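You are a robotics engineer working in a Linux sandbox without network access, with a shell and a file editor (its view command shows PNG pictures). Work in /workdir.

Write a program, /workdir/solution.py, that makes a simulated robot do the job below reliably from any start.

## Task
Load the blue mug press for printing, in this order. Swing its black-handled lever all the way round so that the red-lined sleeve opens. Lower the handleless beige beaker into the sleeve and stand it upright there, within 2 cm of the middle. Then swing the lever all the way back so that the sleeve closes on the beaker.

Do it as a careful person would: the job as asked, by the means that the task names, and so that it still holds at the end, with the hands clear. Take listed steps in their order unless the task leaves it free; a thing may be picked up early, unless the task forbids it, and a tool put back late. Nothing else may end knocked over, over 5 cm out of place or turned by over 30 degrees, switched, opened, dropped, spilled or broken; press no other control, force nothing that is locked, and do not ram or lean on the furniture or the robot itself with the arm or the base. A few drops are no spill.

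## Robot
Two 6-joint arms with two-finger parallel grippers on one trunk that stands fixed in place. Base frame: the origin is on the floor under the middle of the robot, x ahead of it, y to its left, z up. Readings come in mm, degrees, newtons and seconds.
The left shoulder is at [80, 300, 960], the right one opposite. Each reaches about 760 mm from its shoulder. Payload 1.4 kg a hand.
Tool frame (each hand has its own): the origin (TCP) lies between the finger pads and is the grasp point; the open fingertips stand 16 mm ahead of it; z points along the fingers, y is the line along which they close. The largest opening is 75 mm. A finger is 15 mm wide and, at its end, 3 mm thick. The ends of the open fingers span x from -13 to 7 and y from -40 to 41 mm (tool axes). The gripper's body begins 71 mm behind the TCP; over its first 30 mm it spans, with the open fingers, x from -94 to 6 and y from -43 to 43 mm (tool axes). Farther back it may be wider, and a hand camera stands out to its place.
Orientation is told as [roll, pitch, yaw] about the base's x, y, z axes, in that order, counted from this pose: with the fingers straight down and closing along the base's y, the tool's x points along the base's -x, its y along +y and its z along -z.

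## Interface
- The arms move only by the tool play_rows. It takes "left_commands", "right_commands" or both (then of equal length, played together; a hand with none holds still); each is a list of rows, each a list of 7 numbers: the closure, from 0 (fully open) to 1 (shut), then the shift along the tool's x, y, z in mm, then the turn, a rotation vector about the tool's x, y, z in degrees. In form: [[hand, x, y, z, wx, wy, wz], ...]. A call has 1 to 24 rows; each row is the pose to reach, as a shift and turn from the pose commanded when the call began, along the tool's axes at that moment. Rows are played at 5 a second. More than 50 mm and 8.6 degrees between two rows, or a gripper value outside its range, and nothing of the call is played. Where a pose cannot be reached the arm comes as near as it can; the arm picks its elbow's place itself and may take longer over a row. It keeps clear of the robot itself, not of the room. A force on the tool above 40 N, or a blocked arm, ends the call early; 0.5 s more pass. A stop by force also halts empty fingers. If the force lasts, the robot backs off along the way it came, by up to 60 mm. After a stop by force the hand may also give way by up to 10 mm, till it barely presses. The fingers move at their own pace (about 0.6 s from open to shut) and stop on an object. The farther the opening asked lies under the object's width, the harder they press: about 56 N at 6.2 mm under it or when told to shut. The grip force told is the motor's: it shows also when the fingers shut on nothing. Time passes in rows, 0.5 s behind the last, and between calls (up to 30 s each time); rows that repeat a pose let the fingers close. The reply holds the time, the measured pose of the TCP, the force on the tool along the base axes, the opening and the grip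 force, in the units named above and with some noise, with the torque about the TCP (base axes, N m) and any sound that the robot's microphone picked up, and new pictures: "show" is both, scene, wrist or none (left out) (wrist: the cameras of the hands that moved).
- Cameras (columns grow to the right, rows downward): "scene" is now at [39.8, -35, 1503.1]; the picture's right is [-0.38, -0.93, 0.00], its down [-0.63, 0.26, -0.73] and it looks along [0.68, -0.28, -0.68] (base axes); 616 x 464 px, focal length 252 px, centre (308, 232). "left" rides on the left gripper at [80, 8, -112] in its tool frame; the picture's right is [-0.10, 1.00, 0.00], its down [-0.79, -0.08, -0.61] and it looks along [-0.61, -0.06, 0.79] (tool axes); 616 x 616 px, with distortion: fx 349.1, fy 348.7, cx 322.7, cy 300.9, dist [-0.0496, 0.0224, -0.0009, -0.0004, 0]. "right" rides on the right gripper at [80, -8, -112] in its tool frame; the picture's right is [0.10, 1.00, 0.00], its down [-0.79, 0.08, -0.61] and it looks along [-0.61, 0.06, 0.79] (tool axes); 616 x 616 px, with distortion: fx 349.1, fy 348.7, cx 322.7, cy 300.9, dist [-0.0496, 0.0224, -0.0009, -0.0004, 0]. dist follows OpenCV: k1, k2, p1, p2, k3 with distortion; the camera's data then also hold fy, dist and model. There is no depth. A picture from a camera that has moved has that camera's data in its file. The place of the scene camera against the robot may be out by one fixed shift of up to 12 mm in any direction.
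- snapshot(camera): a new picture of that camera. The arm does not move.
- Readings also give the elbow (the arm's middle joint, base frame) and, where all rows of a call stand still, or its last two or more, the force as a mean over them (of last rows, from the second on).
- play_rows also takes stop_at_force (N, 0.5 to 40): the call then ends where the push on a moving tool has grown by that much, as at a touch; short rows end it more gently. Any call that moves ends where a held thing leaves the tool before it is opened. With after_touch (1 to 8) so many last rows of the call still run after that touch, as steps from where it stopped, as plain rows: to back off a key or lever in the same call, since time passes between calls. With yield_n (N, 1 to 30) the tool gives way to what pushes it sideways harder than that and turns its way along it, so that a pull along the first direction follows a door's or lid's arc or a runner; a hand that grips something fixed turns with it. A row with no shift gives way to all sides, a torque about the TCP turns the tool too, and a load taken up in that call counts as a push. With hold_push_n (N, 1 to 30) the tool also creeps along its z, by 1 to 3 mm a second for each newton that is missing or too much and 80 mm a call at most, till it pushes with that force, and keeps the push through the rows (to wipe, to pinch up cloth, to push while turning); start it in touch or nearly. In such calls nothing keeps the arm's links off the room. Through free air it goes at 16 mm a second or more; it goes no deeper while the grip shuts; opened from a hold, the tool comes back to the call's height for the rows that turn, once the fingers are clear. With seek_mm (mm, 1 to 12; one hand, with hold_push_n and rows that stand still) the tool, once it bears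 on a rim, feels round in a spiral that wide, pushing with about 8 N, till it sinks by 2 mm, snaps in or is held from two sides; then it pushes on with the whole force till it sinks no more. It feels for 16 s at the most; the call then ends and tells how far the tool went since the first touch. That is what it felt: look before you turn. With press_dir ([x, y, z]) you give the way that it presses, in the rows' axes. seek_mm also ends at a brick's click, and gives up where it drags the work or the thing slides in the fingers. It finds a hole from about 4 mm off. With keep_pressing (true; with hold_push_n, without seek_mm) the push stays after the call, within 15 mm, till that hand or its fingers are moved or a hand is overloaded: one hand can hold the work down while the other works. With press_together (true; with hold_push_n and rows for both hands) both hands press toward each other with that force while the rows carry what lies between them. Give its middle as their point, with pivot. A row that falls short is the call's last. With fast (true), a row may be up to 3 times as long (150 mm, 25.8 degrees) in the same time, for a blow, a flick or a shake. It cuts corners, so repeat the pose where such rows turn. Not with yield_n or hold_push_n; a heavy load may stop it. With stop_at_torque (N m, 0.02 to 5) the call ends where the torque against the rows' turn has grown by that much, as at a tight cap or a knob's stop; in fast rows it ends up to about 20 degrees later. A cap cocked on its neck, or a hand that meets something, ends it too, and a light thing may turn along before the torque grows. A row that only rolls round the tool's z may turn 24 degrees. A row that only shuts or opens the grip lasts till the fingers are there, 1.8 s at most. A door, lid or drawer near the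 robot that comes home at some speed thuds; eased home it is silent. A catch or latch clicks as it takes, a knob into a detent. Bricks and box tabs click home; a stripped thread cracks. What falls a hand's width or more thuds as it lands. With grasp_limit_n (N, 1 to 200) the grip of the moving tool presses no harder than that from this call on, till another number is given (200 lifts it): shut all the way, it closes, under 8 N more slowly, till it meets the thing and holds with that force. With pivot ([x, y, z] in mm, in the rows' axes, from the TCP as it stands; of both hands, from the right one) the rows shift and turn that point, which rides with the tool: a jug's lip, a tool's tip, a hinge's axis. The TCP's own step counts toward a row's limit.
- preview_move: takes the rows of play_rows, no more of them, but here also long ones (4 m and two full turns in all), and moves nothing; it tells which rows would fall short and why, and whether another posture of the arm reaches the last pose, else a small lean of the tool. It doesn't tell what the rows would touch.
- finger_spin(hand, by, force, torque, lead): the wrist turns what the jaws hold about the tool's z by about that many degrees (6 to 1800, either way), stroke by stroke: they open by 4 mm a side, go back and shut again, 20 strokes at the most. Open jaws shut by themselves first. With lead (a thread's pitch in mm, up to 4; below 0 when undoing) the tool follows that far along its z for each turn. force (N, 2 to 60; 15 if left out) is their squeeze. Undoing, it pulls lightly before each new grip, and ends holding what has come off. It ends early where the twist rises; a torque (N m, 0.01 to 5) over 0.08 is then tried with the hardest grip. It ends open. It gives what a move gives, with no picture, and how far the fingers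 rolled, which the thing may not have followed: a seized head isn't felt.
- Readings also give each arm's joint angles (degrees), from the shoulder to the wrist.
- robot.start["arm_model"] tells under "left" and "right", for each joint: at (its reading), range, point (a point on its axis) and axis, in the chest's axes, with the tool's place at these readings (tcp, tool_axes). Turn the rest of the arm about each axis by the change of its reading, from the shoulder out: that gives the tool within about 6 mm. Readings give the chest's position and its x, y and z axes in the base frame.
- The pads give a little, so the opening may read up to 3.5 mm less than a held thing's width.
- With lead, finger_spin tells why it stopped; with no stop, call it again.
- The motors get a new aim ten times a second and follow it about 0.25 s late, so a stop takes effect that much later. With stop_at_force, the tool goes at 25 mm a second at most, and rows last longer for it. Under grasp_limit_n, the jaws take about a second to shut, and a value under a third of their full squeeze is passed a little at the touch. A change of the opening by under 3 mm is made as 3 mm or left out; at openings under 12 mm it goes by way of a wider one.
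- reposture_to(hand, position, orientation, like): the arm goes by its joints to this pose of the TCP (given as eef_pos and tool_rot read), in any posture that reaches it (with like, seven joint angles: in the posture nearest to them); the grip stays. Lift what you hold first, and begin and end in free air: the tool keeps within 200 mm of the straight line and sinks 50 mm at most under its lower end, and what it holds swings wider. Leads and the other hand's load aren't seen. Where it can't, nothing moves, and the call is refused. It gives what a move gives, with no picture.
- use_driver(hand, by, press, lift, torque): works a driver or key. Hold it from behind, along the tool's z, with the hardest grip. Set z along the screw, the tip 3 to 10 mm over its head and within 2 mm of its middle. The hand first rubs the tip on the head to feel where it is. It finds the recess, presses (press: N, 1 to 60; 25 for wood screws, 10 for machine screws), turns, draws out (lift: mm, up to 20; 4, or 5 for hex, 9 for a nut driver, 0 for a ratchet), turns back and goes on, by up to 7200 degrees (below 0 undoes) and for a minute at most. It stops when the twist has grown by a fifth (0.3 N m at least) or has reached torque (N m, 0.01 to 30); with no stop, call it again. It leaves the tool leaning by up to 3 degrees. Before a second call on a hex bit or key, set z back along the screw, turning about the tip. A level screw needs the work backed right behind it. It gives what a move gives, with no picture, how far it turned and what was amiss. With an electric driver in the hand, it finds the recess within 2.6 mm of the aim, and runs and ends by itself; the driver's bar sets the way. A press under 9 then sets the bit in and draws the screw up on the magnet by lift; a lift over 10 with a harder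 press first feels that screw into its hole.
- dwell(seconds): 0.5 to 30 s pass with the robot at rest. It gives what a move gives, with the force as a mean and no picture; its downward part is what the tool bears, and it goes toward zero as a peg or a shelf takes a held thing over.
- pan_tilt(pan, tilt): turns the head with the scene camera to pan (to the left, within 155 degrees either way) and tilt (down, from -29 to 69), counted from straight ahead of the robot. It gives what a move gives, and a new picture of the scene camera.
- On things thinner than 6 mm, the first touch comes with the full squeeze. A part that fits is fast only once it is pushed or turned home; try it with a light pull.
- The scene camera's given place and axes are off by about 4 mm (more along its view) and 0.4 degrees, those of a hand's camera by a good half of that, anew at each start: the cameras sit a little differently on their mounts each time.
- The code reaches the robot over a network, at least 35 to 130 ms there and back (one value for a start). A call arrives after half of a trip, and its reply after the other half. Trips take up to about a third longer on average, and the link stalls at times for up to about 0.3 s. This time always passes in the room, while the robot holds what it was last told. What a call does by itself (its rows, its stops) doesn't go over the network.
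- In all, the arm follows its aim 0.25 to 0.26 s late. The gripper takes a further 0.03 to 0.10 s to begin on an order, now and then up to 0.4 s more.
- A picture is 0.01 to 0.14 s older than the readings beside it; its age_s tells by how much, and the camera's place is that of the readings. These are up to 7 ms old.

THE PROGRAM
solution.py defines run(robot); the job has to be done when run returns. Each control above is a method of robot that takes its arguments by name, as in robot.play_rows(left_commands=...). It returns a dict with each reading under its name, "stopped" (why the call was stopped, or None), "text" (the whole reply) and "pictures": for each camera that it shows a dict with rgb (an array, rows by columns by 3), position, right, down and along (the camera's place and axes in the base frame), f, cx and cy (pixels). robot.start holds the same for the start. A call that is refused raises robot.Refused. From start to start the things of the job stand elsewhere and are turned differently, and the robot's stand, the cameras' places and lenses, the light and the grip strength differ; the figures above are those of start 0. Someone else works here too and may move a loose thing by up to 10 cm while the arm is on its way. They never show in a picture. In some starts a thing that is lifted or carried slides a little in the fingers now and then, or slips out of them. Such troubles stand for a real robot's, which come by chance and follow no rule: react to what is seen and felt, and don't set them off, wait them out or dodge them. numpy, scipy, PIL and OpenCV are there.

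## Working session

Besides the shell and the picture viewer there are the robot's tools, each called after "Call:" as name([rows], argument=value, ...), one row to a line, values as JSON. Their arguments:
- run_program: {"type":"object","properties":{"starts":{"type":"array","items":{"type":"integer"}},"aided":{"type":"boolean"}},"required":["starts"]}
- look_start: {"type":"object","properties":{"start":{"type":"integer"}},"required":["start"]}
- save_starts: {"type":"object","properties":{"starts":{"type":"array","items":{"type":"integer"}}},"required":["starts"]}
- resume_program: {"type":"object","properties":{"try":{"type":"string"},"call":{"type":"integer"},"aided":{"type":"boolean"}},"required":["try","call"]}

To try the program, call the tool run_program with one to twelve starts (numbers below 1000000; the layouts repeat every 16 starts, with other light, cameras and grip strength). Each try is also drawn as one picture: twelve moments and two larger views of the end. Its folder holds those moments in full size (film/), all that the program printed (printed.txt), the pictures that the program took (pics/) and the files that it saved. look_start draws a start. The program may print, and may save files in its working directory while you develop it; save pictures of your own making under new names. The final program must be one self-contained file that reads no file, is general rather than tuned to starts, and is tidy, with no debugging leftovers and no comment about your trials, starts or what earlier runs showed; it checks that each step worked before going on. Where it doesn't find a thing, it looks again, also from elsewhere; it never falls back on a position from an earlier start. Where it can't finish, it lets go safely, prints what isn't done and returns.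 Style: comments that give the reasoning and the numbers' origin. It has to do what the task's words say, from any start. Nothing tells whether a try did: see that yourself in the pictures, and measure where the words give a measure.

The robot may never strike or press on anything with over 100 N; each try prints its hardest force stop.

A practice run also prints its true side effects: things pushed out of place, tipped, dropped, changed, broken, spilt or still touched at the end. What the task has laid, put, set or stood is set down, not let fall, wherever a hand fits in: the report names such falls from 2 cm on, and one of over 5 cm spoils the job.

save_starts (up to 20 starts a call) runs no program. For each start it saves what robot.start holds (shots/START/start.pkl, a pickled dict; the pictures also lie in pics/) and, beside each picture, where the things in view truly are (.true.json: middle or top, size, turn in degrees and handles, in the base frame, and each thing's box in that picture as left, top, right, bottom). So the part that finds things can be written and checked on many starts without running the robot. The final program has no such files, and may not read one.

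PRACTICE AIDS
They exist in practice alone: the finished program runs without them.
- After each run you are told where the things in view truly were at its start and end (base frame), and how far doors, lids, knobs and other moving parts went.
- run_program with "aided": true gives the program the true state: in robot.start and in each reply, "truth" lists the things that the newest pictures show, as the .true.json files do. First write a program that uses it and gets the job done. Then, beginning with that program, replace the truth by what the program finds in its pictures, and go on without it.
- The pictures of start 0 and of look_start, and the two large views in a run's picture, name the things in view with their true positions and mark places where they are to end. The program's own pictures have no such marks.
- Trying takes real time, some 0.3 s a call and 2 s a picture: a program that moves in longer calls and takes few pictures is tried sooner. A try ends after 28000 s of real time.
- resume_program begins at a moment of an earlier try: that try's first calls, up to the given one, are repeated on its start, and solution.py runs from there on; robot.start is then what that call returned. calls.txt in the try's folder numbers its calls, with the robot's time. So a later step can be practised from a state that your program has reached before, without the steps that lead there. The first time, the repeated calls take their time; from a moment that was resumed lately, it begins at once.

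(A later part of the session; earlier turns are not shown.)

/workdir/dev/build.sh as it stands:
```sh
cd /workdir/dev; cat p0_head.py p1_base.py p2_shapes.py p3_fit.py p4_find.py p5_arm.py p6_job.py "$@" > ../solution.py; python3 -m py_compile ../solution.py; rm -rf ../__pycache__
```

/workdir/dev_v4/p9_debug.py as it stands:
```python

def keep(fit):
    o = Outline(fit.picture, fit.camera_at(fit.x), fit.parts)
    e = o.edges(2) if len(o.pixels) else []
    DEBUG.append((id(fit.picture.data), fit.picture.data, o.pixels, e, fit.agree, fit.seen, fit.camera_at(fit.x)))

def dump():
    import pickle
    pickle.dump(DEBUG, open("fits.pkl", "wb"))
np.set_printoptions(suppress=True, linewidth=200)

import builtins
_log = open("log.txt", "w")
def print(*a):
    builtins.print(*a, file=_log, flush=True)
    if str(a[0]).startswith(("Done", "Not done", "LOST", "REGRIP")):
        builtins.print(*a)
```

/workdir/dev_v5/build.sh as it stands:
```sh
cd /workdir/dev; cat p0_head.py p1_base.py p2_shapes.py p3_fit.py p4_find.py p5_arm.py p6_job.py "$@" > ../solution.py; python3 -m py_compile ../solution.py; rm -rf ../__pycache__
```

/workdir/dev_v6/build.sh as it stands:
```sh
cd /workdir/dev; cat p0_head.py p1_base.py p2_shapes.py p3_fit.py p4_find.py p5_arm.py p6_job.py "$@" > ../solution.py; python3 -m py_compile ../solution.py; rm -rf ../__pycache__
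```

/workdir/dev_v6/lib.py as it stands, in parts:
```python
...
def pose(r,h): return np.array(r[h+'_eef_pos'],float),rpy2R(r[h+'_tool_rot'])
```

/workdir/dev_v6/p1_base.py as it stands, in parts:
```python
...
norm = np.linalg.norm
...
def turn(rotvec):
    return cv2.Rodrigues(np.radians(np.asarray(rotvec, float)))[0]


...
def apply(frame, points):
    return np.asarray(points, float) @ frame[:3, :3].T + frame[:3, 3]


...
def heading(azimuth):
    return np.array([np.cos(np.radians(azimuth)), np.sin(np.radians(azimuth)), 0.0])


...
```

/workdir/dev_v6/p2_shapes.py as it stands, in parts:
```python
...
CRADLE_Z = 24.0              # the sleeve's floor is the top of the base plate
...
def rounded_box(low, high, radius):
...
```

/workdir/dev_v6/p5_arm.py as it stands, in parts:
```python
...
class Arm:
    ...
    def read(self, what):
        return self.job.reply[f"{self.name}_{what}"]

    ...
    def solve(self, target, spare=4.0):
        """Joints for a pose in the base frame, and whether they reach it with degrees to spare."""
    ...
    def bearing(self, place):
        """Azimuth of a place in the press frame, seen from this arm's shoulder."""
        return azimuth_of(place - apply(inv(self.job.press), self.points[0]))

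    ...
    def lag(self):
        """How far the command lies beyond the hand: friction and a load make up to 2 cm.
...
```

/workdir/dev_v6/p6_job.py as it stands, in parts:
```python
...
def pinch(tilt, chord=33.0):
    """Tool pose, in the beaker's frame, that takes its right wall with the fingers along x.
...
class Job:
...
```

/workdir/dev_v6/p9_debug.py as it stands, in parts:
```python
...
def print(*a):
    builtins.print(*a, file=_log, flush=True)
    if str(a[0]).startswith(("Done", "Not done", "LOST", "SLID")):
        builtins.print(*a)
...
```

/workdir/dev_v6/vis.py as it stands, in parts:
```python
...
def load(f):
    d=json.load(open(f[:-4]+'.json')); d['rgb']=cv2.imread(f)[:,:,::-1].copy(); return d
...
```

View /workdir/runs/035_start609/film.png

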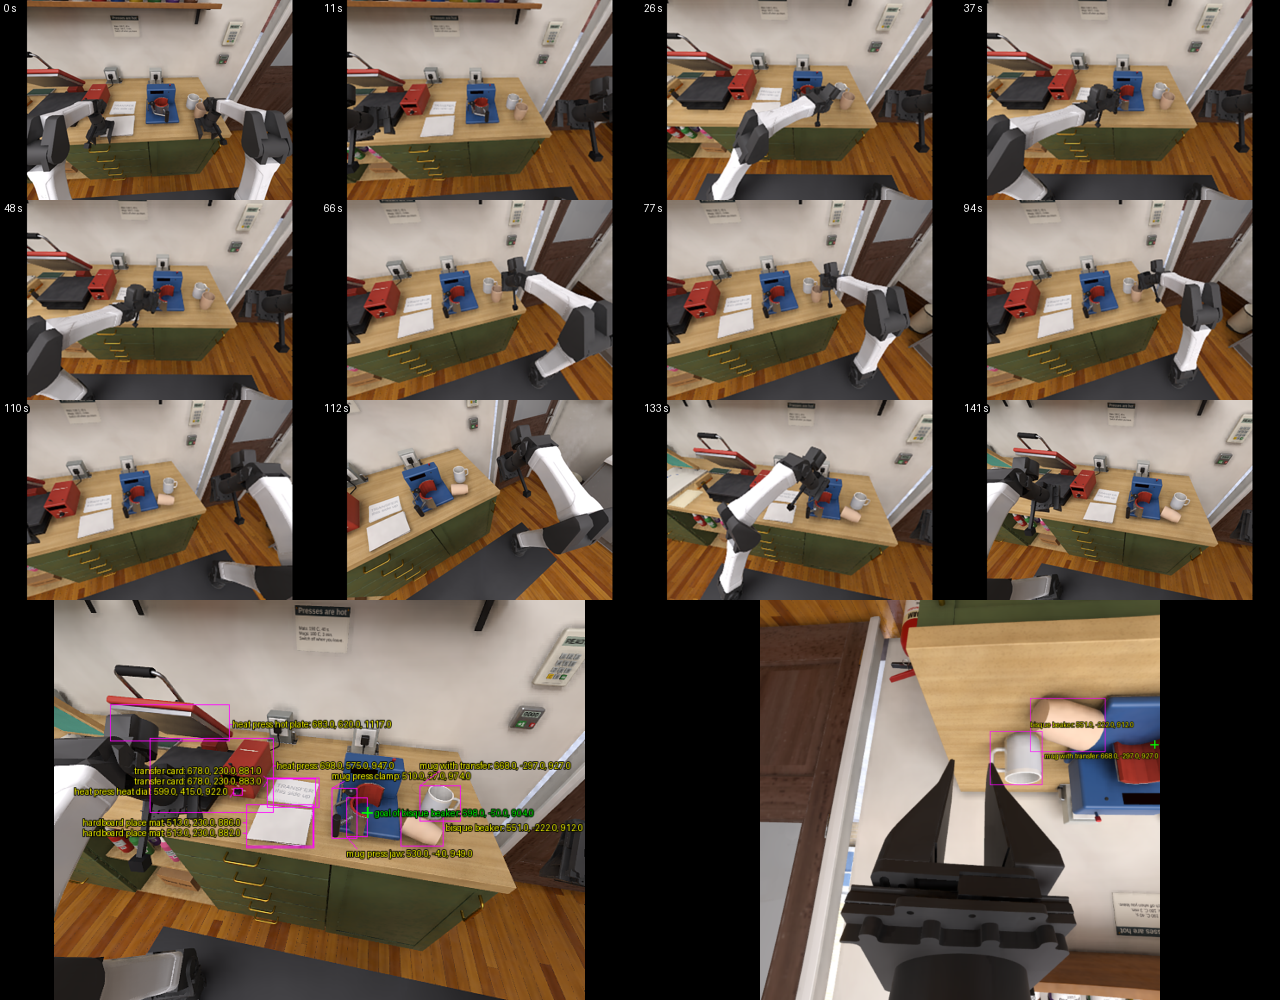

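```bash
cd /workdir; cut -c1-170 runs/035_start609/calls.txt | sed -n 20,80p; ls runs/035_start609 runs/035_start609/pics | head -80; cat dev/sheet.py; cat dev/p9_debug.py
```

```text
20 43.7 s play_rows
21 46.2 s play_rows
22 47.8 s play_rows
23 49.9 s play_rows
24 50.0 s snapshot
25 55.2 s play_rows
26 56.5 s pan_tilt
27 61.2 s play_rows
28 61.4 s snapshot
29 65.6 s play_rows
30 65.8 s snapshot
31 68.6 s play_rows
32 68.7 s snapshot
33 71.1 s play_rows
34 73.0 s play_rows
35 74.0 s play_rows
36 75.1 s play_rows
37 75.2 s snapshot
38 77.4 s play_rows
39 79.1 s play_rows
40 82.0 s play_rows
41 83.1 s play_rows
42 84.1 s play_rows
43 84.2 s snapshot
44 86.4 s play_rows
45 88.0 s play_rows
46 88.1 s snapshot
47 89.5 s play_rows
48 90.6 s play_rows
49 91.6 s play_rows
50 91.8 s snapshot
51 93.1 s play_rows
52 94.2 s play_rows
53 95.8 s play_rows
54 98.7 s play_rows
55 98.8 s snapshot
56 101.7 s play_rows
57 103.4 s play_rows
58 106.4 s play_rows
59 109.6 s play_rows
60 110.8 s pan_tilt
61 112.5 s pan_tilt
62 114.8 s pan_tilt
63 119.5 s play_rows
64 119.7 s snapshot
65 123.0 s play_rows
66 123.2 s snapshot
67 127.9 s play_rows
68 132.6 s play_rows
69 132.7 s snapshot
70 136.3 s play_rows
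71 136.4 s snapshot
72 141.3 s play_rows
runs/035_start609:
calls.txt
film
film.png
pics
printed.txt
solution.py

runs/035_start609/pics:
000_left.json
000_left.png
000_right.json
000_right.png
000_scene.json
000_scene.png
007_scene.json
007_scene.png
010_left.json
010_left.png
012_left.json
012_left.png
032_left.json
032_left.png
035_scene.json
035_scene.png
037_right.json
037_right.png
040_right.json
040_right.png
042_right.json
042_right.png
048_right.json
048_right.png
056_right.json
056_right.png
059_right.json
059_right.png
064_right.json
064_right.png
070_right.json
070_right.png
077_scene.json
077_scene.png
078_scene.json
078_scene.png
079_scene.json
079_scene.png
081_right.json
081_right.png
084_right.json
084_right.png
088_left.json
088_left.png
090_left.json
090_left.png
import sys,glob,os
from PIL import Image,ImageDraw
def sheet(rows,out,w=200):
    n=max(len(f) for _,f in rows)
    im=Image.new("RGB",(w*n,w*len(rows)))
    d=ImageDraw.Draw(im)
    for r,(name,fs) in enumerate(rows):
        for c,f in enumerate(fs):
            p=Image.open(f).convert("RGB")
            if "scene" in f: p=p.crop((208,90,408,290)) if False else p.crop((180,80,440,340))
            im.paste(p.resize((w,w)),(c*w,r*w)); d.text((c*w+3,r*w+3),name+" "+os.path.basename(f)[:-4],fill=(255,255,0))
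    im.save(out)
rows=[]
for a in sys.argv[2:]:
    run,lo,hi=a.split(":")
    fs=[f for f in sorted(glob.glob(f"runs/{run}/pics/*.png")) if int(lo)<=int(os.path.basename(f)[:3])<=int(hi)]
    for i in range(0,len(fs),8): rows.append((run[-3:],fs[i:i+8]))
sheet(rows,sys.argv[1])


# practice only: logging by wrapping
import builtins, pickle
np.set_printoptions(suppress=True, linewidth=200)
_log = open("log.txt", "w")
DEBUG = []
_last = {}
def print(*a):
    builtins.print(*a, file=_log, flush=True)
    if str(a[0]).startswith(("Done", "Not done", "LOST", "SLID")):
        builtins.print(*a)
def _wrap(cls, name, after):
    f = getattr(cls, name)
    def g(self, *a, **k):
        r = f(self, *a, **k)
        after(self, r, *a, **k)
        return r
    setattr(cls, name, g)
def _truth():
    for t in _last.get("truth", []):
        if "beaker" in t["name"] or "clamp" in t["name"]:
            print("      TRUE", t["name"], t["centre"], t.get("tilt"), t.get("now"))
def _fit(fit, r, *a):
    _last["fit"] = fit
    if len(fit.x) != 1:
        o = Outline(fit.picture, fit.camera_at(fit.x), fit.parts)
        DEBUG.append((id(fit.picture.data), fit.picture.data, o.pixels, o.edges(2) if len(o.pixels) else [], fit.agree, fit.seen, fit.camera_at(fit.x)))
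_wrap(Fit, "__init__", _fit)
def _played(self, r, poses, **k):
    reply = self.job.reply
    print("  ", self.name, "t", reply["t"], "n", len(poses), "at", self.tool()[:3, 3].round(1) if self.job.press is not None else "", "lag", change_between(poses[-1], self.reading()).round(1), "q", self.joints(), "F", self.read("wrist_force"), "w", self.read("grip_width"), self.read("gripper_force"), reply["stopped"] or "", [(k, v) for k, v in reply.items() if "reach" in k or "sound" in k or "heard" in k] or "")
_wrap(Arm, "play", _played)
def _looked(self, p, parts):
    f = _last["fit"]
    print(f"   look {self.name} {f.agree}/{f.seen} err", f.x.round(1), "new", (f.x - f.mean).round(1), "sd", np.sqrt(np.diag(f.covariance)).round(1), p.located)
_wrap(Arm, "look", _looked)
_wrap(Job, "see_lever", lambda s, r, *a: (print("lever seen", round(s.lever, 1)), _truth()))
_wrap(Job, "locate_beaker", lambda s, r: print("beaker at", s.beaker[:3, 3].round(1)))
_wrap(Job, "plan", lambda s, r: (_last.update(tilt=r[2]), print("PLAN", r[0].name, r[1], r[2])))
_wrap(Job, "see_beaker", lambda s, r, *a: (print("   beaker", _last["fit"].agree, _last["fit"].seen, "foot", s.beaker[:3, 3].round(1), "lean", lean(s.beaker).round(1)) if r else print("   beaker not seen", _last["fit"].agree, _last["fit"].seen), _truth()))
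_wrap(Job, "shut_on_wall", lambda s, r, *a: print("   width", r))
_wrap(Job, "still_holds", lambda s, r, arm, hold: print("   hold", change_between(pinch(_last["tilt"]), inv(s.beaker) @ arm.tool()).round(1), s.slippery) if r else print("LOST"))
_wrap(Job, "set_down", lambda s, r, *a: print("   set down", r, s.beaker[:3, 3].round(1)))
_wrap(Job, "beaker_stands", lambda s, r, *a: print("stands", r))
class _Spy:
    def __init__(self, robot):
        self._robot = robot
    def __getattr__(self, name):
        f = getattr(self._robot, name)
        if name not in ("snapshot", "pan_tilt"):
            return f
        def g(**k):
            r = f(**k)
            _last["truth"] = r.get("truth", [])
            return r
        return g
_run = run
def run(robot):
    try:
        _run(_Spy(robot))
    finally:
        pickle.dump(DEBUG, open("fits.pkl", "wb"))
```

```bash
cd /workdir; python3 - <<'E'
import cv2,numpy as np
n=['040','042','048','056','059','064','070']
ims=[cv2.resize(cv2.imread(f'runs/035_start609/pics/{k}_right.png')[::-1,::-1].copy(),(400,400)) for k in n]
s=cv2.imread('runs/035_start609/pics/077_scene.png')[120:320,220:420]; ims.append(cv2.resize(s,(400,400)))
for im,k in zip(ims,n+['077']): cv2.putText(im,k,(5,20),0,.7,(0,0,255),2)
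cv2.imwrite('m1.png',np.vstack([np.hstack(ims[:4]),np.hstack(ims[4:])]))
E
cp solution.py dev/solution_035.py; sh dev/build.sh p9_debug.py
```

```text
(no output)
```

View /workdir/m1.png

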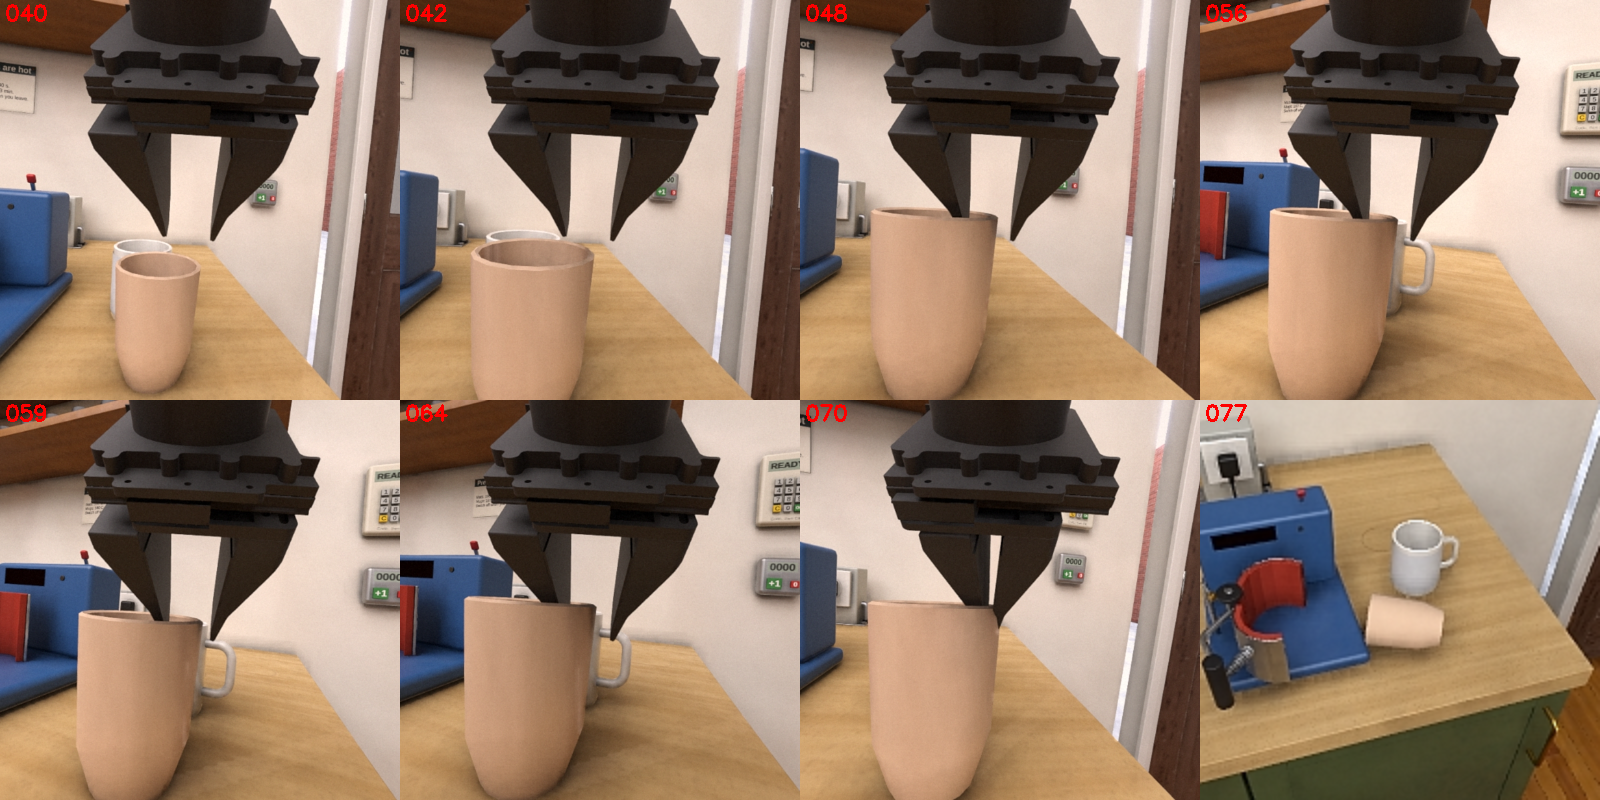

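Call:
run_program(starts=[609], aided=true)

```text
start 609: the program ran to its end; ended at 141 s after 69 calls; force stops 0; side effects: bisque ware tipped; bisque ware was dropped, not set down; bisque beaker was let fall 13 cm into its place; picture: runs/036_start609/film.png
truly, at the start (base frame, mm): mug press clamp middle [528.0, -42.0, 974.0], turned to 58.0 degrees (shut 0.0, open 58.0); bisque beaker middle [560.0, -301.0, 933.0], turned 76.0 degrees; mug press cradle top [598.0, -50.0, 904.0], turned -90.0 degrees; hardboard place mat middle [513.0, 230.0, 886.0], turned -87.0 degrees; hardboard place mat middle [513.0, 230.0, 882.0], turned -90.0 degrees; heat press heat dial middle [599.0, 415.0, 922.0], turned to 0.0 degrees (shut 0.0, open 180.0); screen bench fourth unit top drawer middle [617.0, 357.0, 741.0], slid to 0.0 (shut 0.0, open 380.0); mug with transfer middle [668.0, -297.0, 927.0], turned -90.0 degrees; transfer card middle [678.0, 230.0, 883.0], turned -93.0 degrees; transfer card middle [678.0, 230.0, 881.0], turned -90.0 degrees; mug press jaw middle [573.0, -46.0, 949.0], turned to -0.0 degrees (shut 0.0, open 14.0); screen bench fourth unit second drawer middle [617.0, 357.0, 595.0], slid to 0.0 (shut 0.0, open 380.0); mug press middle [633.0, -50.0, 960.0], turned -90.0 degrees; heat press middle [698.0, 575.0, 947.0], turned -90.0 degrees; screen bench fifth unit door middle [449.0, -212.0, 466.0], turned to 0.0 degrees (shut 0.0, open 95.0)
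truly, at the end (base frame, mm): mug press clamp middle [510.0, 37.0, 974.0], turned to 0.0 degrees (shut 0.0, open 58.0); bisque beaker middle [590.0, -299.0, 912.0], turned 0.0 degrees; mug press cradle top [598.0, -50.0, 904.0], turned -90.0 degrees; hardboard place mat middle [513.0, 230.0, 886.0], turned -87.0 degrees; hardboard place mat middle [513.0, 230.0, 882.0], turned -90.0 degrees; heat press heat dial middle [599.0, 415.0, 922.0], turned to 0.0 degrees (shut 0.0, open 180.0); mug with transfer middle [668.0, -297.0, 927.0], turned -90.0 degrees; transfer card middle [678.0, 230.0, 883.0], turned -93.0 degrees; transfer card middle [678.0, 230.0, 881.0], turned -90.0 degrees; heat press hot plate middle [683.0, 620.0, 1117.0], slid to -0.0 (shut 0.0, open 14.0); heat press middle [698.0, 575.0, 947.0], turned -90.0 degrees; mug press jaw middle [530.0, -3.0, 949.0], turned to -0.0 degrees (shut 0.0, open 14.0)
truly, parts that move: mug press clamp turns from 0 (shut) to 58 (open) degrees: 58 at the start, -0 to 58 on the way, 0 at the end; heat press heat dial turns from 0 (shut) to 180 (open) degrees: 0 at the start, 0 to 0 on the way, 0 at the end; screen bench fourth unit top drawer slides from 0 (shut) to 380 (open) mm: 0 at the start, 0 to 0 on the way, 0 at the end; mug press jaw turns from 0 (shut) to 14 (open) degrees: -0 at the start, -0 to -0 on the way, -0 at the end; screen bench fourth unit second drawer slides from 0 (shut) to 380 (open) mm: 0 at the start, 0 to 0 on the way, 0 at the end; screen bench fifth unit door turns from 0 (shut) to 95 (open) degrees: 0 at the start, 0 to 0 on the way, 0 at the end; heat press hot plate slides from 0 (shut) to 14 (open) mm: -0 at the start, -0 to -0 on the way, -0 at the end; mug press power switch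 turns from -24 (shut) to 24 (open) degrees: -24 at the start, -24 to -24 on the way, -24 at the end
LOST
Not done: stand the beaker in the sleeve, close the sleeve on it (the beaker is nowhere seen standing).
```

```bash
cd /workdir; sed -n '/PLAN/,/LOST/p' runs/036_start609/log.txt | cut -c1-230; sed -n '/LOST/,$p' runs/036_start609/log.txt | head -5 | cut -c1-230; cat dev/p8_drop.py dev/p8_slippery.py
```

```text
PLAN right [ 1.  0. 24.] 50
   right t 59.6 n 18 at [-131.5  -37.   234.5] lag [ 0.3 -0.2 -0.1  1.  -4.3  3.9] q [27.4 28.  42.6 73.1 90.1  0.6] F [-4.5, -3.9, -3.9] w 75.1 0.0  
   look right 115/116 err [ 2.  -0.4  0.6 -0.5 -0.3  3.9] new [ 2.  -0.4  0.6 -0.5 -0.3  3.9] sd [ 2.6  2.3  3.5 13.2 14.3 14.8] True
   right t 63.9 n 16 at [-100.7 -271.4  161.8] lag [-0.1  0.7  0.4  1.1  1.7 -1.4] q [  1.    3.8  99.   29.9 102.5   8.9] F [3.9, 0.6, 1.0] w 28.1 0.1  
   look right 33/48 err [ 1.7 -1.1  0.8  7.9  5.6  3.5] new [ 0.4  0.1  0.   5.3  5.9 -0.6] sd [0.7 0.8 0.7 5.  4.5 3.5] False
   beaker 143 162 foot [ -32.3 -252.2    1.4] lean 1.1
      TRUE mug press clamp [510.0, 37.0, 974.0] None -0.0
      TRUE bisque beaker [560.0, -301.0, 933.0] 0 None
   right t 67.0 n 8 at [ -48.3 -280.1  140.2] lag [-0.  -0.2  0.  -1.6  2.7  3.8] q [ -0.4  13.9  93.5  23.3 101.8   8.1] F [-0.8, 0.0, 0.2] w 28.1 0.2  
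   look right 40/48 err [ 1.4 -1.5  0.9  7.3  4.   4. ] new [ 0.1 -0.3  0.1  4.5  4.4 -0.4] sd [0.7 0.7 0.7 5.2 4.6 3.4] True
   beaker 111 120 foot [ -27.  -244.9    1.6] lean 1.2
      TRUE mug press clamp [510.0, 37.0, 974.0] None -0.0
      TRUE bisque beaker [560.0, -301.0, 933.0] 0 None
   right t 69.5 n 6 at [ -40.9 -276.9  129.8] lag [-0.  -0.5  0.   0.2  1.8  7.9] q [ -0.6  14.6  94.9  21.  101.6   8.1] F [-0.3, 0.4, 1.7] w 28.1 0.1  
   right t 71.4 n 6 at [ -41.5 -276.9  117.1] lag [-0.1 -0.7  0.  -0.1  1.4  6.2] q [ -0.6  14.9  97.4  18.3 101.6   8.1] F [0.6, 0.5, 1.2] w 28.1 0.1  
   right t 72.4 n 2 at [ -41.1 -276.6  111.6] lag [-0.1 -0.2  0.1  0.2  1.2  4.7] q [ -0.5  15.6  97.4  18.5 101.6   8.2] F [-1.9, -0.2, 0.5] w 28.1 0.0  
   look right 41/46 err [ 1.5 -1.6  0.9  7.8  3.6  4.2] new [ 0.1 -0.1  0.   0.1 -0.4  0.2] sd [0.5 0.5 0.6 3.1 2.  2.3] True
   beaker 116 141 foot [ -26.4 -245.     2. ] lean 1.2
      TRUE mug press clamp [510.0, 37.0, 974.0] None -0.0
      TRUE bisque beaker [560.0, -301.0, 933.0] 0 None
   right t 74.7 n 4 at [ -41.2 -276.8  111.5] lag [-0.1 -0.1  0.1  0.   1.4  4.5] q [ -0.5  15.6  97.3  18.6 101.6   8.2] F [-4.4, 0.1, -0.2] w 10.0 59.7  
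   width 10.0
   right t 76.3 n 4 at [ -40.3 -276.5  112.2] lag [-0.1 -0.4  0.2  0.9  1.7  5.2] q [ -0.5  15.6  97.3  18.2 101.6   8.2] F [0.0, 0.7, 0.5] w 28.1 0.1  
   right t 79.2 n 11 at [ -27.4 -277.9  108.3] lag [ 0.2 -0.2 -0.2 -0.9  2.2  2.3] q [ -7.   19.3  93.3  19.4  76.1 -13.3] F [0.2, 0.3, 1.0] w 28.1 0.1  
   right t 80.2 n 2 at [ -27.5 -278.9  108.1] lag [-0.1 -0.1  0.  -2.   1.5  0.2] q [ -7.1  19.3  93.3  19.5  76.1 -13.8] F [-4.7, 1.0, -0.9] w 28.1 0.0  
   right t 81.3 n 2 at [ -25.5 -279.1  111.2] lag [-0.2 -0.2  0.1 -1.1  0.9  0.8] q [ -7.1  19.5  92.5  19.9  76.1 -13.9] F [-4.1, 0.8, -1.7] w 28.1 0.1  
   look right 43/47 err [ 1.3 -1.7  1.3  4.2  3.3  7. ] new [-0.1 -0.4  0.4 -2.2  0.7  1.9] sd [0.5 0.6 0.6 3.3 2.8 2.6] True
   beaker 118 137 foot [ -31.  -242.9    2.7] lean 0.9
      TRUE mug press clamp [510.0, 37.0, 974.0] None -0.0
      TRUE bisque beaker [559.0, -300.0, 933.0] 0 None
   right t 83.5 n 4 at [ -27.4 -276.8  114. ] lag [ 0.3 -0.3  0.3 -0.8  2.7  1.8] q [ -7.1  19.5  92.3  20.   75.6 -13.6] F [-3.7, 1.2, -0.5] w 3.0 59.6  
   width 3.0
   right t 85.1 n 4 at [ -26.5 -277.6  114.4] lag [ 0.2 -0.3  0.1  0.1  1.9  2.2] q [ -7.1  19.6  92.   20.1  75.8 -13.6] F [-4.0, 0.7, -1.4] w 27.8 0.1  
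   look right 43/47 err [ 1.2 -1.7  1.3  4.   3.2  7.6] new [-0.1 -0.1  0.  -0.3 -0.   0.7] sd [0.3 0.5 0.5 2.6 1.5 1.6] True
   beaker 120 136 foot [ -28.2 -243.9    2.7] lean 0.9
      TRUE mug press clamp [510.0, 37.0, 974.0] None -0.0
      TRUE bisque beaker [562.0, -301.0, 933.0] 0 None
   right t 86.6 n 2 at [ -26.  -278.4  107.2] lag [ 0.2  0.   0.2 -2.2  0.7  0.2] q [ -7.2  20.6  92.   20.   75.9 -13.5] F [-8.7, 0.7, -2.9] w 27.8 0.1  
   right t 87.7 n 2 at [ -24.7 -276.7  103.8] lag [-0.   0.2  0.3 -4.   1.5 -0.8] q [ -6.9  21.2  91.8  19.9  76.2 -13.3] F [-6.5, 0.3, -1.5] w 27.8 0.0  
   right t 88.8 n 2 at [ -20.5 -277.4  103.4] lag [ 0.   0.2  0.3 -2.5  1.  -0.9] q [ -6.9  22.   90.8  19.9  76.1 -12.9] F [-9.4, 0.7, -2.3] w 27.8 0.1  
   look right 39/42 err [ 1.2 -1.8  1.2  4.1  2.6  7.7] new [-0.1 -0.1 -0.1 -0.2 -0.6  0.2] sd [0.3 0.4 0.5 2.5 1.4 1.5] True
   beaker 116 145 foot [ -28.6 -242.8    2.9] lean 0.8
      TRUE mug press clamp [510.0, 37.0, 974.0] None -0.0
      TRUE bisque beaker [562.0, -301.0, 933.0] 0 None
   right t 91.0 n 4 at [ -21.1 -276.   104.9] lag [ 0.7  0.3  0.5 -2.8  2.7  0.3] q [ -7.   22.   90.6  20.2  75.4 -12.6] F [-5.2, 0.8, -0.2] w 3.0 59.6  
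   width 3.0
   right t 93.8 n 11 at [ -37.2 -279.5  120.2] lag [ -0.3   3.3   0.3  -5.3  -1.1 -22.3] q [ -0.8  18.8  89.3  26.9 101.5   7.6] F [0.9, -1.2, -2.5] w 3.0 59.6  
   look right 36/43 err [ 1.4 -1.5  0.7  8.7  1.9  3.7] new [ 0.   0.  -0.2  1.3 -1.6 -0.9] sd [0.6 0.7 0.5 3.  2.3 4.4] True
   beaker 107 131 foot [ -34.4 -252.8   16.8] lean 3.0
      TRUE mug press clamp [510.0, 37.0, 974.0] None -0.0
      TRUE bisque beaker [555.0, -307.0, 947.0] 4 None
   hold [ 1.4  0.8 -1.1  0.2  1.1  1.5] False
   right t 97.7 n 13 at [ -98.6 -193.3  134. ] lag [ -0.8   3.    0.   -4.2  -2.5 -13.7] q [ 10.3   4.3 104.7  23.6 101.    9. ] F [4.1, 0.1, -0.8] w 3.0 60.0  
   look right 55/57 err [ 1.7 -2.2  0.8 -2.1 -0.  -1.5] new [ 0.1 -0.9 -0.1 -8.5 -2.7 -4.9] sd [0.6 0.6 0.6 2.8 2.3 3.1] True
   beaker 121 131 foot [-105.2 -165.    28.1] lean 1.0
      TRUE mug press clamp [510.0, 37.0, 974.0] None -0.0
      TRUE bisque beaker [491.0, -216.0, 963.0] 1 None
   hold [ 1.8  0.1 -1.3 -0.4  0.8  0.8] False
   right t 101.0 n 16 at [-42.6 -79.3 236.9] lag [  0.5  -1.9  -1.7 -34.8 -43.3  81.4] q [ 21.7  24.9  57.2  45.8 102.6  10.4] F [0.2, -0.1, 0.0] w 0.0 45.9 stopped in row 8 (right hand): the held thing left the tool; the commande
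LOST
LOST
   right t 102.7 n 4 at [-41.3 -78.  239.8] lag [ 0.   0.  -0.1  0.1 -0.4 -0.1] q [ 21.7  24.9  57.2  45.8 102.6  10.4] F [-0.4, -1.2, -0.7] w 21.8 0.2  
   right t 105.7 n 12 at [-71.6 -81.5 288.3] lag [-0.4  0.9  0.1  5.   0.9 -9.2] q [ 23.   25.8  42.5  60.7 103.4  11. ] F [1.2, -0.5, -2.4] w 21.8 0.0  
   right t 109.8 n 17 at [-271.2 -318.6  224.5] lag [-0.1 -0.2 -0.1  3.   1.6  0.6] q [-15.7 -17.1  95.   67.   86.8  -4.7] F [0.4, 0.2, 1.1] w 21.8 0.1  
   right t 119.6 n 18 at [-133.7  -34.   232.9] lag [ 0.1 -0.3 -0.2 -1.1 -1.2  2.5] q [28.7 29.6 40.9 74.7 92.7  1. ] F [-4.0, -2.7, -2.9] w 21.8 0.0  

# practice only: let the beaker go in the high sweep
_play = Arm.play
_state = {"done": False}
def _dropping(self, poses, **options):
    if self.loaded and not _state["done"]:
        z = [(inv(self.job.press) @ p)[2, 3] for p in poses]
        if max(z) - z[0] > 70:
            _state["done"] = True
            rng = np.random.default_rng(int(self.job.robot.start["pictures"]["scene"]["rgb"].sum()))
            k = int(rng.integers(DROP_FROM, min(DROP_TO, len(poses) - 2)))
            print("LOST forced at row", k, "of", len(poses), (inv(self.job.press) @ poses[k])[:3, 3].round())
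            part = poses[:k + 3]
            steps = [inv(self.command) @ t for t in part]
            rows = [[float(v) for v in (1.0 if i < k else 0.8, *s[:3, 3], *turn_vector(s[:3, :3]))] for i, s in enumerate(steps)]
            self.job.reply = self.job.robot.play_rows(**{f"{self.name}_commands": rows})
            self.command = part[-1]
            self.job.robot.dwell(seconds=1.0)
            return _play(self, [self.command] * 4) and False
    return _play(self, poses, **options)
Arm.play = _dropping
DROP_FROM, DROP_TO = 2, 14

_init = Job.__init__
def _slippery(self, robot):
    _init(self, robot)
    self.slippery = True
Job.__init__ = _slippery
```

```bash
cd /workdir; cat > solution.py <<'E'
def run(robot):
    s = robot.start
    print(s["text"][:900])
    r = robot.snapshot(camera="right")
    print([(t["name"], t["centre"], t.get("tilt")) for t in r.get("truth", []) if "beaker" in t["name"]])
    robot.snapshot(camera="scene")
    robot.dwell(seconds=2)
    r = robot.snapshot(camera="right")
    print([(t["name"], t["centre"], t.get("tilt")) for t in r.get("truth", []) if "beaker" in t["name"]])
E
for d in runs/*/; do if [ -f $d/log.txt ] && grep -q "left the tool\|^LOST$" $d/log.txt; then echo $d $(grep -c "forced" $d/log.txt) $(grep -o "stopped in row [0-9]* ([a-z]* hand): the held" $d/log.txt | wc -l); fi; done; ls -d runs/*_start* | wc -l
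```

```text
runs/011_start58/ 0 1
runs/017_start75/ 0 2
runs/018_start12/ 0 1
runs/019_start102/ 1 0
runs/019_start105/ 1 0
runs/019_start107/ 1 1
runs/019_start109/ 1 0
runs/020_start205/ 0 2
runs/020_start209/ 0 1
runs/023_start311/ 0 1
runs/033_start411/ 0 1
runs/036_start609/ 0 1
143
```

Call:
resume_program(try="035_start609", call=56, aided=true)

```text
start 609: the program ran to its end; ended at 105 s after 4 calls; force stops 0; side effects: bisque ware tipped; bisque beaker was let fall 2 cm into its place; picture: runs/037_start609/film.png
truly, at the start (base frame, mm): mug press clamp middle [528.0, -42.0, 974.0], turned to 58.0 degrees (shut 0.0, open 58.0); bisque beaker middle [560.0, -301.0, 933.0], turned 76.0 degrees; mug press cradle top [598.0, -50.0, 904.0], turned -90.0 degrees; hardboard place mat middle [513.0, 230.0, 886.0], turned -87.0 degrees; hardboard place mat middle [513.0, 230.0, 882.0], turned -90.0 degrees; heat press heat dial middle [599.0, 415.0, 922.0], turned to 0.0 degrees (shut 0.0, open 180.0); screen bench fourth unit top drawer middle [617.0, 357.0, 741.0], slid to 0.0 (shut 0.0, open 380.0); mug with transfer middle [668.0, -297.0, 927.0], turned -90.0 degrees; transfer card middle [678.0, 230.0, 883.0], turned -93.0 degrees; transfer card middle [678.0, 230.0, 881.0], turned -90.0 degrees; mug press jaw middle [573.0, -46.0, 949.0], turned to -0.0 degrees (shut 0.0, open 14.0); screen bench fourth unit second drawer middle [617.0, 357.0, 595.0], slid to 0.0 (shut 0.0, open 380.0); mug press middle [633.0, -50.0, 960.0], turned -90.0 degrees; heat press middle [698.0, 575.0, 947.0], turned -90.0 degrees; screen bench fifth unit door middle [449.0, -212.0, 466.0], turned to 0.0 degrees (shut 0.0, open 95.0)
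truly, at the end (base frame, mm): mug press clamp middle [510.0, 37.0, 974.0], turned to 0.0 degrees (shut 0.0, open 58.0); bisque beaker middle [551.0, -222.0, 912.0], turned -20.0 degrees; mug press cradle top [598.0, -50.0, 904.0], turned -90.0 degrees; mug with transfer middle [668.0, -297.0, 927.0], turned -90.0 degrees; mug press power switch middle [706.0, -110.0, 1055.0], turned to -24.0 degrees (shut -24.0, open 24.0); mug press jaw middle [530.0, -4.0, 949.0], turned to -0.0 degrees (shut 0.0, open 14.0); mug press middle [633.0, -50.0, 960.0], turned -90.0 degrees; hardboard place mat middle [513.0, 230.0, 886.0], turned -87.0 degrees; hardboard place mat middle [513.0, 230.0, 882.0], turned -90.0 degrees; heat press power switch middle [631.0, 430.0, 1015.0], turned to -24.0 degrees (shut -24.0, open 24.0); heat press heat dial middle [599.0, 415.0, 922.0], turned to 0.0 degrees (shut 0.0, open 180.0); transfer card middle [678.0, 230.0, 883.0], turned -93.0 degrees; transfer card middle [678.0, 230.0, 881.0], turned -90.0 degrees; heat press hot plate middle [683.0, 620.0, 1117.0], slid to -0.0 (shut 0.0, open 14.0); heat press middle [698.0, 575.0, 947.0], turned -90.0 degrees
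truly, parts that move: mug press clamp turns from 0 (shut) to 58 (open) degrees: 58 at the start, -0 to 58 on the way, 0 at the end; heat press heat dial turns from 0 (shut) to 180 (open) degrees: 0 at the start, 0 to 0 on the way, 0 at the end; screen bench fourth unit top drawer slides from 0 (shut) to 380 (open) mm: 0 at the start, 0 to 0 on the way, 0 at the end; mug press jaw turns from 0 (shut) to 14 (open) degrees: -0 at the start, -0 to -0 on the way, -0 at the end; screen bench fourth unit second drawer slides from 0 (shut) to 380 (open) mm: 0 at the start, 0 to 0 on the way, 0 at the end; screen bench fifth unit door turns from 0 (shut) to 95 (open) degrees: 0 at the start, 0 to 0 on the way, 0 at the end; heat press hot plate slides from 0 (shut) to 14 (open) mm: -0 at the start, -0 to -0 on the way, -0 at the end; mug press power switch turns from -24 (shut) to 24 (open) degrees: -24 at the start, -24 to -24 on the way, -24 at the end
t: 101.7
left_eef_pos: [320.3, 370.6, 1100.0]
left_tool_rot: [0.0, -34.9, 10.1]
left_wrist_force: [1.0, -0.8, -1.0]
left_moment: [0.01, 0.0, 0.0]
left_grip_width: 52.2
left_gripper_force: 0.2
left_joint angles: [-16.6, -17.2, 0.0, 95.1, 67.4, 86.2, -5.4]
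left_elbow: [3.9, 283.1, 1212.0]
right_eef_pos: [507.6, -266.2, 1017.2]
right_tool_rot: [0.3, -51.6, -7.1]
right_wrist_force: [1.7, -0.6, -0.8]
right_moment: [0.0, -0.03, -0.01]
right_grip_width: 0.0
right_gripper_force: 46.0
right_joint angles: [7.5, 4.3, 0.0, 104.3, 20.7, 101.1, 9.2]
right_elbow: [98.9, -295.0, 1223.2]
right joints allow a turn about the tool's z of: [110.0, -130.0]
chest position: [-0.1, 0.1, 960.0]
chest axes: [[1.0, 0.0, 0.0], [0.0, 1.0, 0.0], [0.0, 0.0, 1.0]]
head pan, tilt: [-16.9, 46.9]
stopped in row 8 (right hand): the held thing left the tool; the commanded pose is now the measured one
[('bisque beaker', [551.0, -222.0, 912.0], 88)]
[('bisque beaker', [551.0, -222.0, 912.0], 88)]
```

```bash
cd /workdir; cp dev/solution_035.py solution.py; for d in 011_start58 017_start75 018_start12 019_start102 019_start105 019_start107 019_start109 020_start205 020_start209 023_start311 033_start411; do echo "== $d: $(tail -1 runs/$d/printed.txt | cut -c1-120)"; python3 - runs/$d/log.txt <<'E'
import sys,re
L=open(sys.argv[1]).read().split('\n')
for i,l in enumerate(L):
    if 'left the tool' in l or 'forced' in l or ('the held' in l):
        prev=[p for p in L[:i] if 'TRUE bisque' in p][-1:]
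        nxt=[p for p in L[i:] if 'TRUE bisque' in p or 'beaker at' in p][:1]
        print('   ',re.sub(r' lag.* w ',' w ',l)[:130].strip(),'|',prev and prev[0].strip()[19:],'->',nxt and nxt[0].strip())
E
done; python3 - <<'E'
import pickle
s=pickle.load(open('/workdir/shots/554/start.pkl','rb'))
m=s['arm_model']['right']
for k in m: print(k,m[k])
E
```

```text
== 011_start58: Not done: the beaker is not to be seen
    right t 75.0 n 12 at [-122.4 -307.4  210. ] w 0.0 38.3 stopped in row 6 (right hand): the held thing left the tool; the command | [465.0, -274.0, 940.0] 3 None -> TRUE bisque beaker [489.0, -389.0, 913.0] 87 None
== 017_start75: Not done: the beaker is not to be seen
    left t 84.7 n 12 at [-124.9 -181.5  137.2] w 0.0 40.5 stopped in row 12 (left hand): the held thing left the tool; the commande | [604.0, -87.0, 934.0] 2 None -> TRUE bisque beaker [544.0, -19.0, 933.0] 0 None
    left t 116.1 n 16 at [-109.9 -156.4  176.8] w 0.0 40.6 stopped in row 5 (left hand): the held thing left the tool; the commande | [535.0, -16.0, 937.0] 5 None -> TRUE bisque beaker [619.0, -25.0, 912.0] 88 None
== 018_start12: Done
    left t 81.5 n 11 at [ -86.3 -276.2  133.5] w 0.0 40.6 stopped in row 11 (left hand): the held thing left the tool; the commande | [593.0, -104.0, 933.0] 0 None -> TRUE bisque beaker [563.0, -125.0, 933.0] 0 None
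== 019_start102: Not done: stand the beaker in the sleeve, close the sleeve on it (the beaker is not to be seen).
    LOST forced at row 7 of 17 [-38. -76. 246.] | [502.0, -116.0, 947.0] 2 None -> TRUE bisque beaker [512.0, -150.0, 912.0] 88 None
== 019_start105: Done: the beaker stands in the closed sleeve.
    LOST forced at row 13 of 17 [ -4. -42. 168.] | [459.0, -144.0, 948.0] 3 None -> TRUE bisque beaker [582.0, -7.0, 958.0] 0 None
== 019_start107: Done: the beaker stands in the closed sleeve.
    left t 163.8 n 17 at [ -97.4 -148.6  225.1] w 0.0 40.3 stopped in row 5 (left hand): the held thing left the tool; the commande | [541.0, -16.0, 953.0] 4 None -> TRUE bisque beaker [522.0, -59.0, 933.0] 0 None
    LOST forced at row 11 of 17 [-14. -46. 183.] | [544.0, -17.0, 936.0] 3 None -> TRUE bisque beaker [630.0, 136.0, 958.0] 0 None
== 019_start109: Not done: stand the beaker in the sleeve, close the sleeve on it (the beaker is not to be seen).
    LOST forced at row 7 of 17 [-36. -74. 242.] | [503.0, -162.0, 955.0] 2 None -> TRUE bisque beaker [444.0, -115.0, 912.0] 88 None
== 020_start205: Not done: stand the beaker in the sleeve, close the sleeve on it (the beaker is not to be seen).
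    right t 80.6 n 9 at [-111.7 -281.4  142.6] w 0.0 42.3 stopped in row 9 (right hand): the held thing left the tool; the commande | [488.0, -249.0, 933.0] 0 None -> TRUE bisque beaker [485.0, -287.0, 933.0] 0 None
    right t 181.6 n 16 at [ -57.9 -152.3  225. ] w 0.0 42.5 stopped in row 5 (right hand): the held thing left the tool; the comman | [505.0, -164.0, 953.0] 5 None -> TRUE bisque beaker [528.0, -149.0, 925.0] 68 None
== 020_start209: LOST
    right t 97.3 n 11 at [ -72.1 -230.3  141.1] w 0.0 45.2 stopped in row 5 (right hand): the held thing left the tool; the command | [532.0, -297.0, 950.0] 3 None -> TRUE bisque beaker [538.0, -316.0, 933.0] 0 None
== 023_start311: Done: the beaker stands in the closed sleeve, 7 mm from its middle.
    left t 199.3 n 2 at [-66.  -42.7 124. ] w 0.0 21.8 stopped in row 2 (left hand): the held thing left the tool; the commanded po | [656.0, 150.0, 958.0] 0 None -> TRUE bisque beaker [656.0, 151.0, 958.0] 1 None
== 033_start411: Done: the beaker stands in the closed sleeve, 8 mm from its middle.
    left t 155.4 n 12 at [-119.  -217.2  149.2] w 0.0 41.0 stopped in row 7 (left hand): the held thing left the tool; the commande | [560.0, -107.0, 936.0] 3 None -> beaker at [-103.4 -251.4    0.6]
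at [-0.12, 8.13, 0.0, 118.41, 54.25, 89.7, -0.23]
range [[-148.0, 173.0], [-88.0, 118.0], [0.0, 0.0], [2.0, 175.0], [-88.0, 88.0], [2.0, 178.0], [-118.0, 118.0]]
point [[60.0, -300.0, -40.9], [80.0, -300.0, 0.0], [80.0, -300.0, 0.0], [117.3, -300.1, 261.3], [349.9, -300.6, 163.7], [388.4, -300.7, 89.2], [348.4, -300.4, 54.4]]
axis [[0.0, 0.0, 1.0], [0.0022, 1.0, 0.0], [0.0, 0.0, 0.0], [0.0022, 1.0, 0.0], [0.0022, 1.0, 0.0], [-0.9999, 0.0022, 0.0137], [-0.0137, 0.0053, -0.9999]]
slides [False, False, False, False, False, False, False]
tcp [302.6, -299.8, -76.0]
tool_axes [[-0.9999, -0.0019, 0.0137], [-0.0018, 1.0, 0.0054], [-0.0137, 0.0053, -0.9999]]
```

```bash
cd /workdir; cat > dev/right_cov.py <<'E'
import sys,pickle,time,numpy as np
from multiprocessing import Pool
exec(open('/workdir/dev/solution_035.py').read())
class R: start=pickle.load(open('/workdir/shots/554/start.pkl','rb'))
def lying(centre,az):
    axes=turn([0,0,az])@turn([0,90,0])   # z -> azimuth, x -> down
    return pose(axes,np.r_[centre,36]-53*axes[:,2])
HAND=np.vstack([rounded_box((-94,-45,-190),(8,45,-60),20)[::9],rounded_box((58,-30,-135),(102,30,-90),8)[::9],[[6,y,16] for y in(-17,17)],[[-60,y,-38] for y in(-25,25)]])
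def clearance(hand,centre):
    p=apply(hand,HAND)
    floor=CRADLE_Z*((np.abs(p[:,1])<120)&(p[:,0]>-95))
    floor=np.where(norm(p[:,:2]-[0,0],axis=1)<70,125,floor)
    floor=np.where((p[:,1]>10)&(p[:,0]>-150)&(p[:,1]<160),140,floor)
    floor=np.where((p[:,0]>70)&(np.abs(p[:,1])<110),185,floor)
    floor=np.where((p[:,0]>15)&(p[:,1]<-190),110,floor)
    return (p[:,2]-floor).min()
def one(arg):
    cradle,centre,az=arg
    job=Job(R); job.press=pose(place=(*cradle,880))
    L=lying(centre,az); best=[]
    for arm in job.arms:
      for tilt in TILTS:
        for side in (1,-1):
          g=pinch(abs(tilt)); 
          if tilt<0: g=g@pose(turn([0,0,180]))
          g[1,3]*=side
          for spin in range(-90,91,10):
            B=L@pose(turn([0,0,spin]))
            hands=[B@pose(place=(-b,0,h))@g for b,h in((0,0),(0,35))]
            if hands[0][:3,2]@heading(arm.bearing(np.r_[centre,0]))<-0.3: continue
            if min(clearance(h,centre) for h in hands)<12: continue
            sol=[arm.solve(job.press@h) for h in hands]
            if all(s[1] and s[0][2]>=30 for s in sol): best.append((arm.name[0],tilt,side,spin))
    return best
TILTS=[int(t) for t in sys.argv[1].split(',')]
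if __name__=='__main__':
    for cradle in ((598,-50),(598,50),(648,150)):
        for centre in ((-47,-175),(-100,-200),(-150,-115),(-90,-300)):
            with Pool(2) as P: res=P.map(one,[(cradle,np.array(centre,float),az) for az in range(0,360,20)])
            print(cradle,centre,' '.join(f"{az}:"+(''.join(sorted({b[0] for b in r}))+str(len(r)) if r else '-') for az,r in zip(range(0,360,20),res)),flush=True)
E
time OMP_NUM_THREADS=1 python3 dev/right_cov.py 50,60,70
```

```text
(598, -50) (-47, -175) 0:- 20:- 40:- 60:- 80:- 100:- 120:lr21 140:lr18 160:r5 180:lr13 200:lr13 220:lr9 240:r37 260:r33 280:r13 300:- 320:- 340:-
(598, -50) (-100, -200) 0:- 20:- 40:- 60:- 80:lr6 100:lr30 120:lr36 140:lr29 160:lr14 180:lr19 200:lr13 220:lr8 240:r43 260:r37 280:r25 300:r8 320:- 340:-
(598, -50) (-150, -115) 0:- 20:- 40:- 60:- 80:- 100:lr20 120:lr37 140:lr43 160:r8 180:l19 200:l24 220:l12 240:lr12 260:r42 280:r34 300:r24 320:r7 340:-
(598, -50) (-90, -300) 0:- 20:- 40:- 60:r4 80:lr16 100:lr44 120:lr45 140:lr12 160:lr11 180:lr5 200:r5 220:r26 240:r38 260:r31 280:r17 300:r4 320:- 340:-
(598, 50) (-47, -175) 0:- 20:- 40:- 60:- 80:- 100:- 120:lr20 140:lr32 160:r10 180:lr12 200:lr27 220:lr16 240:lr12 260:r39 280:r15 300:- 320:- 340:-
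(598, 50) (-100, -200) 0:- 20:- 40:- 60:- 80:lr6 100:lr29 120:lr35 140:lr43 160:lr18 180:lr19 200:l23 220:lr16 240:lr13 260:r41 280:r33 300:r11 320:- 340:-
(598, 50) (-150, -115) 0:- 20:- 40:- 60:- 80:- 100:lr15 120:lr31 140:lr38 160:r41 180:lr18 200:lr39 220:lr24 240:lr17 260:lr37 280:r37 300:r29 320:r9 340:-
(598, 50) (-90, -300) 0:- 20:- 40:- 60:lr4 80:lr16 100:lr40 120:lr42 140:lr30 160:lr14 180:lr18 200:lr13 220:lr9 240:r43 260:r37 280:r25 300:r7 320:- 340:-
(648, 150) (-47, -175) 0:- 20:- 40:- 60:- 80:- 100:- 120:lr18 140:lr27 160:lr18 180:lr14 200:lr26 220:lr23 240:lr19 260:r26 280:r12 300:- 320:- 340:-
(648, 150) (-100, -200) 0:- 20:- 40:- 60:- 80:lr4 100:lr23 120:lr26 140:lr36 160:lr23 180:lr17 200:lr37 220:lr22 240:lr18 260:lr34 280:r30 300:r10 320:- 340:-
(648, 150) (-150, -115) 0:- 20:- 40:- 60:- 80:- 100:lr11 120:lr18 140:lr27 160:r38 180:lr17 200:lr38 220:lr38 240:lr27 260:lr22 280:r35 300:r22 320:r10 340:-
(648, 150) (-90, -300) 0:- 20:- 40:- 60:l3 80:lr11 100:lr27 120:lr37 140:lr47 160:lr15 180:lr16 200:lr21 220:lr13 240:r11 260:r39 280:r25 300:r8 320:- 340:-
real	1m10.431s
user	2m5.472s
sys	0m2.885s
```

```bash
cd /workdir; python3 - <<'E'
import cv2,numpy as np,glob,json
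tiles=[]
for d in "011_start58 017_start75 019_start102 019_start109 020_start205 020_start209 035_start609 036_start609".split():
    f=sorted(glob.glob(f'runs/{d}/pics/*_scene.png'))
    f=f[-3] if len(f)>3 else f[-1]
    im=cv2.imread(f)[70:330,170:470]; im=cv2.resize(im,(400,347),interpolation=cv2.INTER_CUBIC)
    cv2.putText(im,d,(5,20),0,.6,(0,0,255),2); tiles.append(im)
cv2.imwrite('m1.png',np.vstack([np.hstack(tiles[:4]),np.hstack(tiles[4:])]))
E
cat runs/020_start209/printed.txt
```

```text
LOST
```

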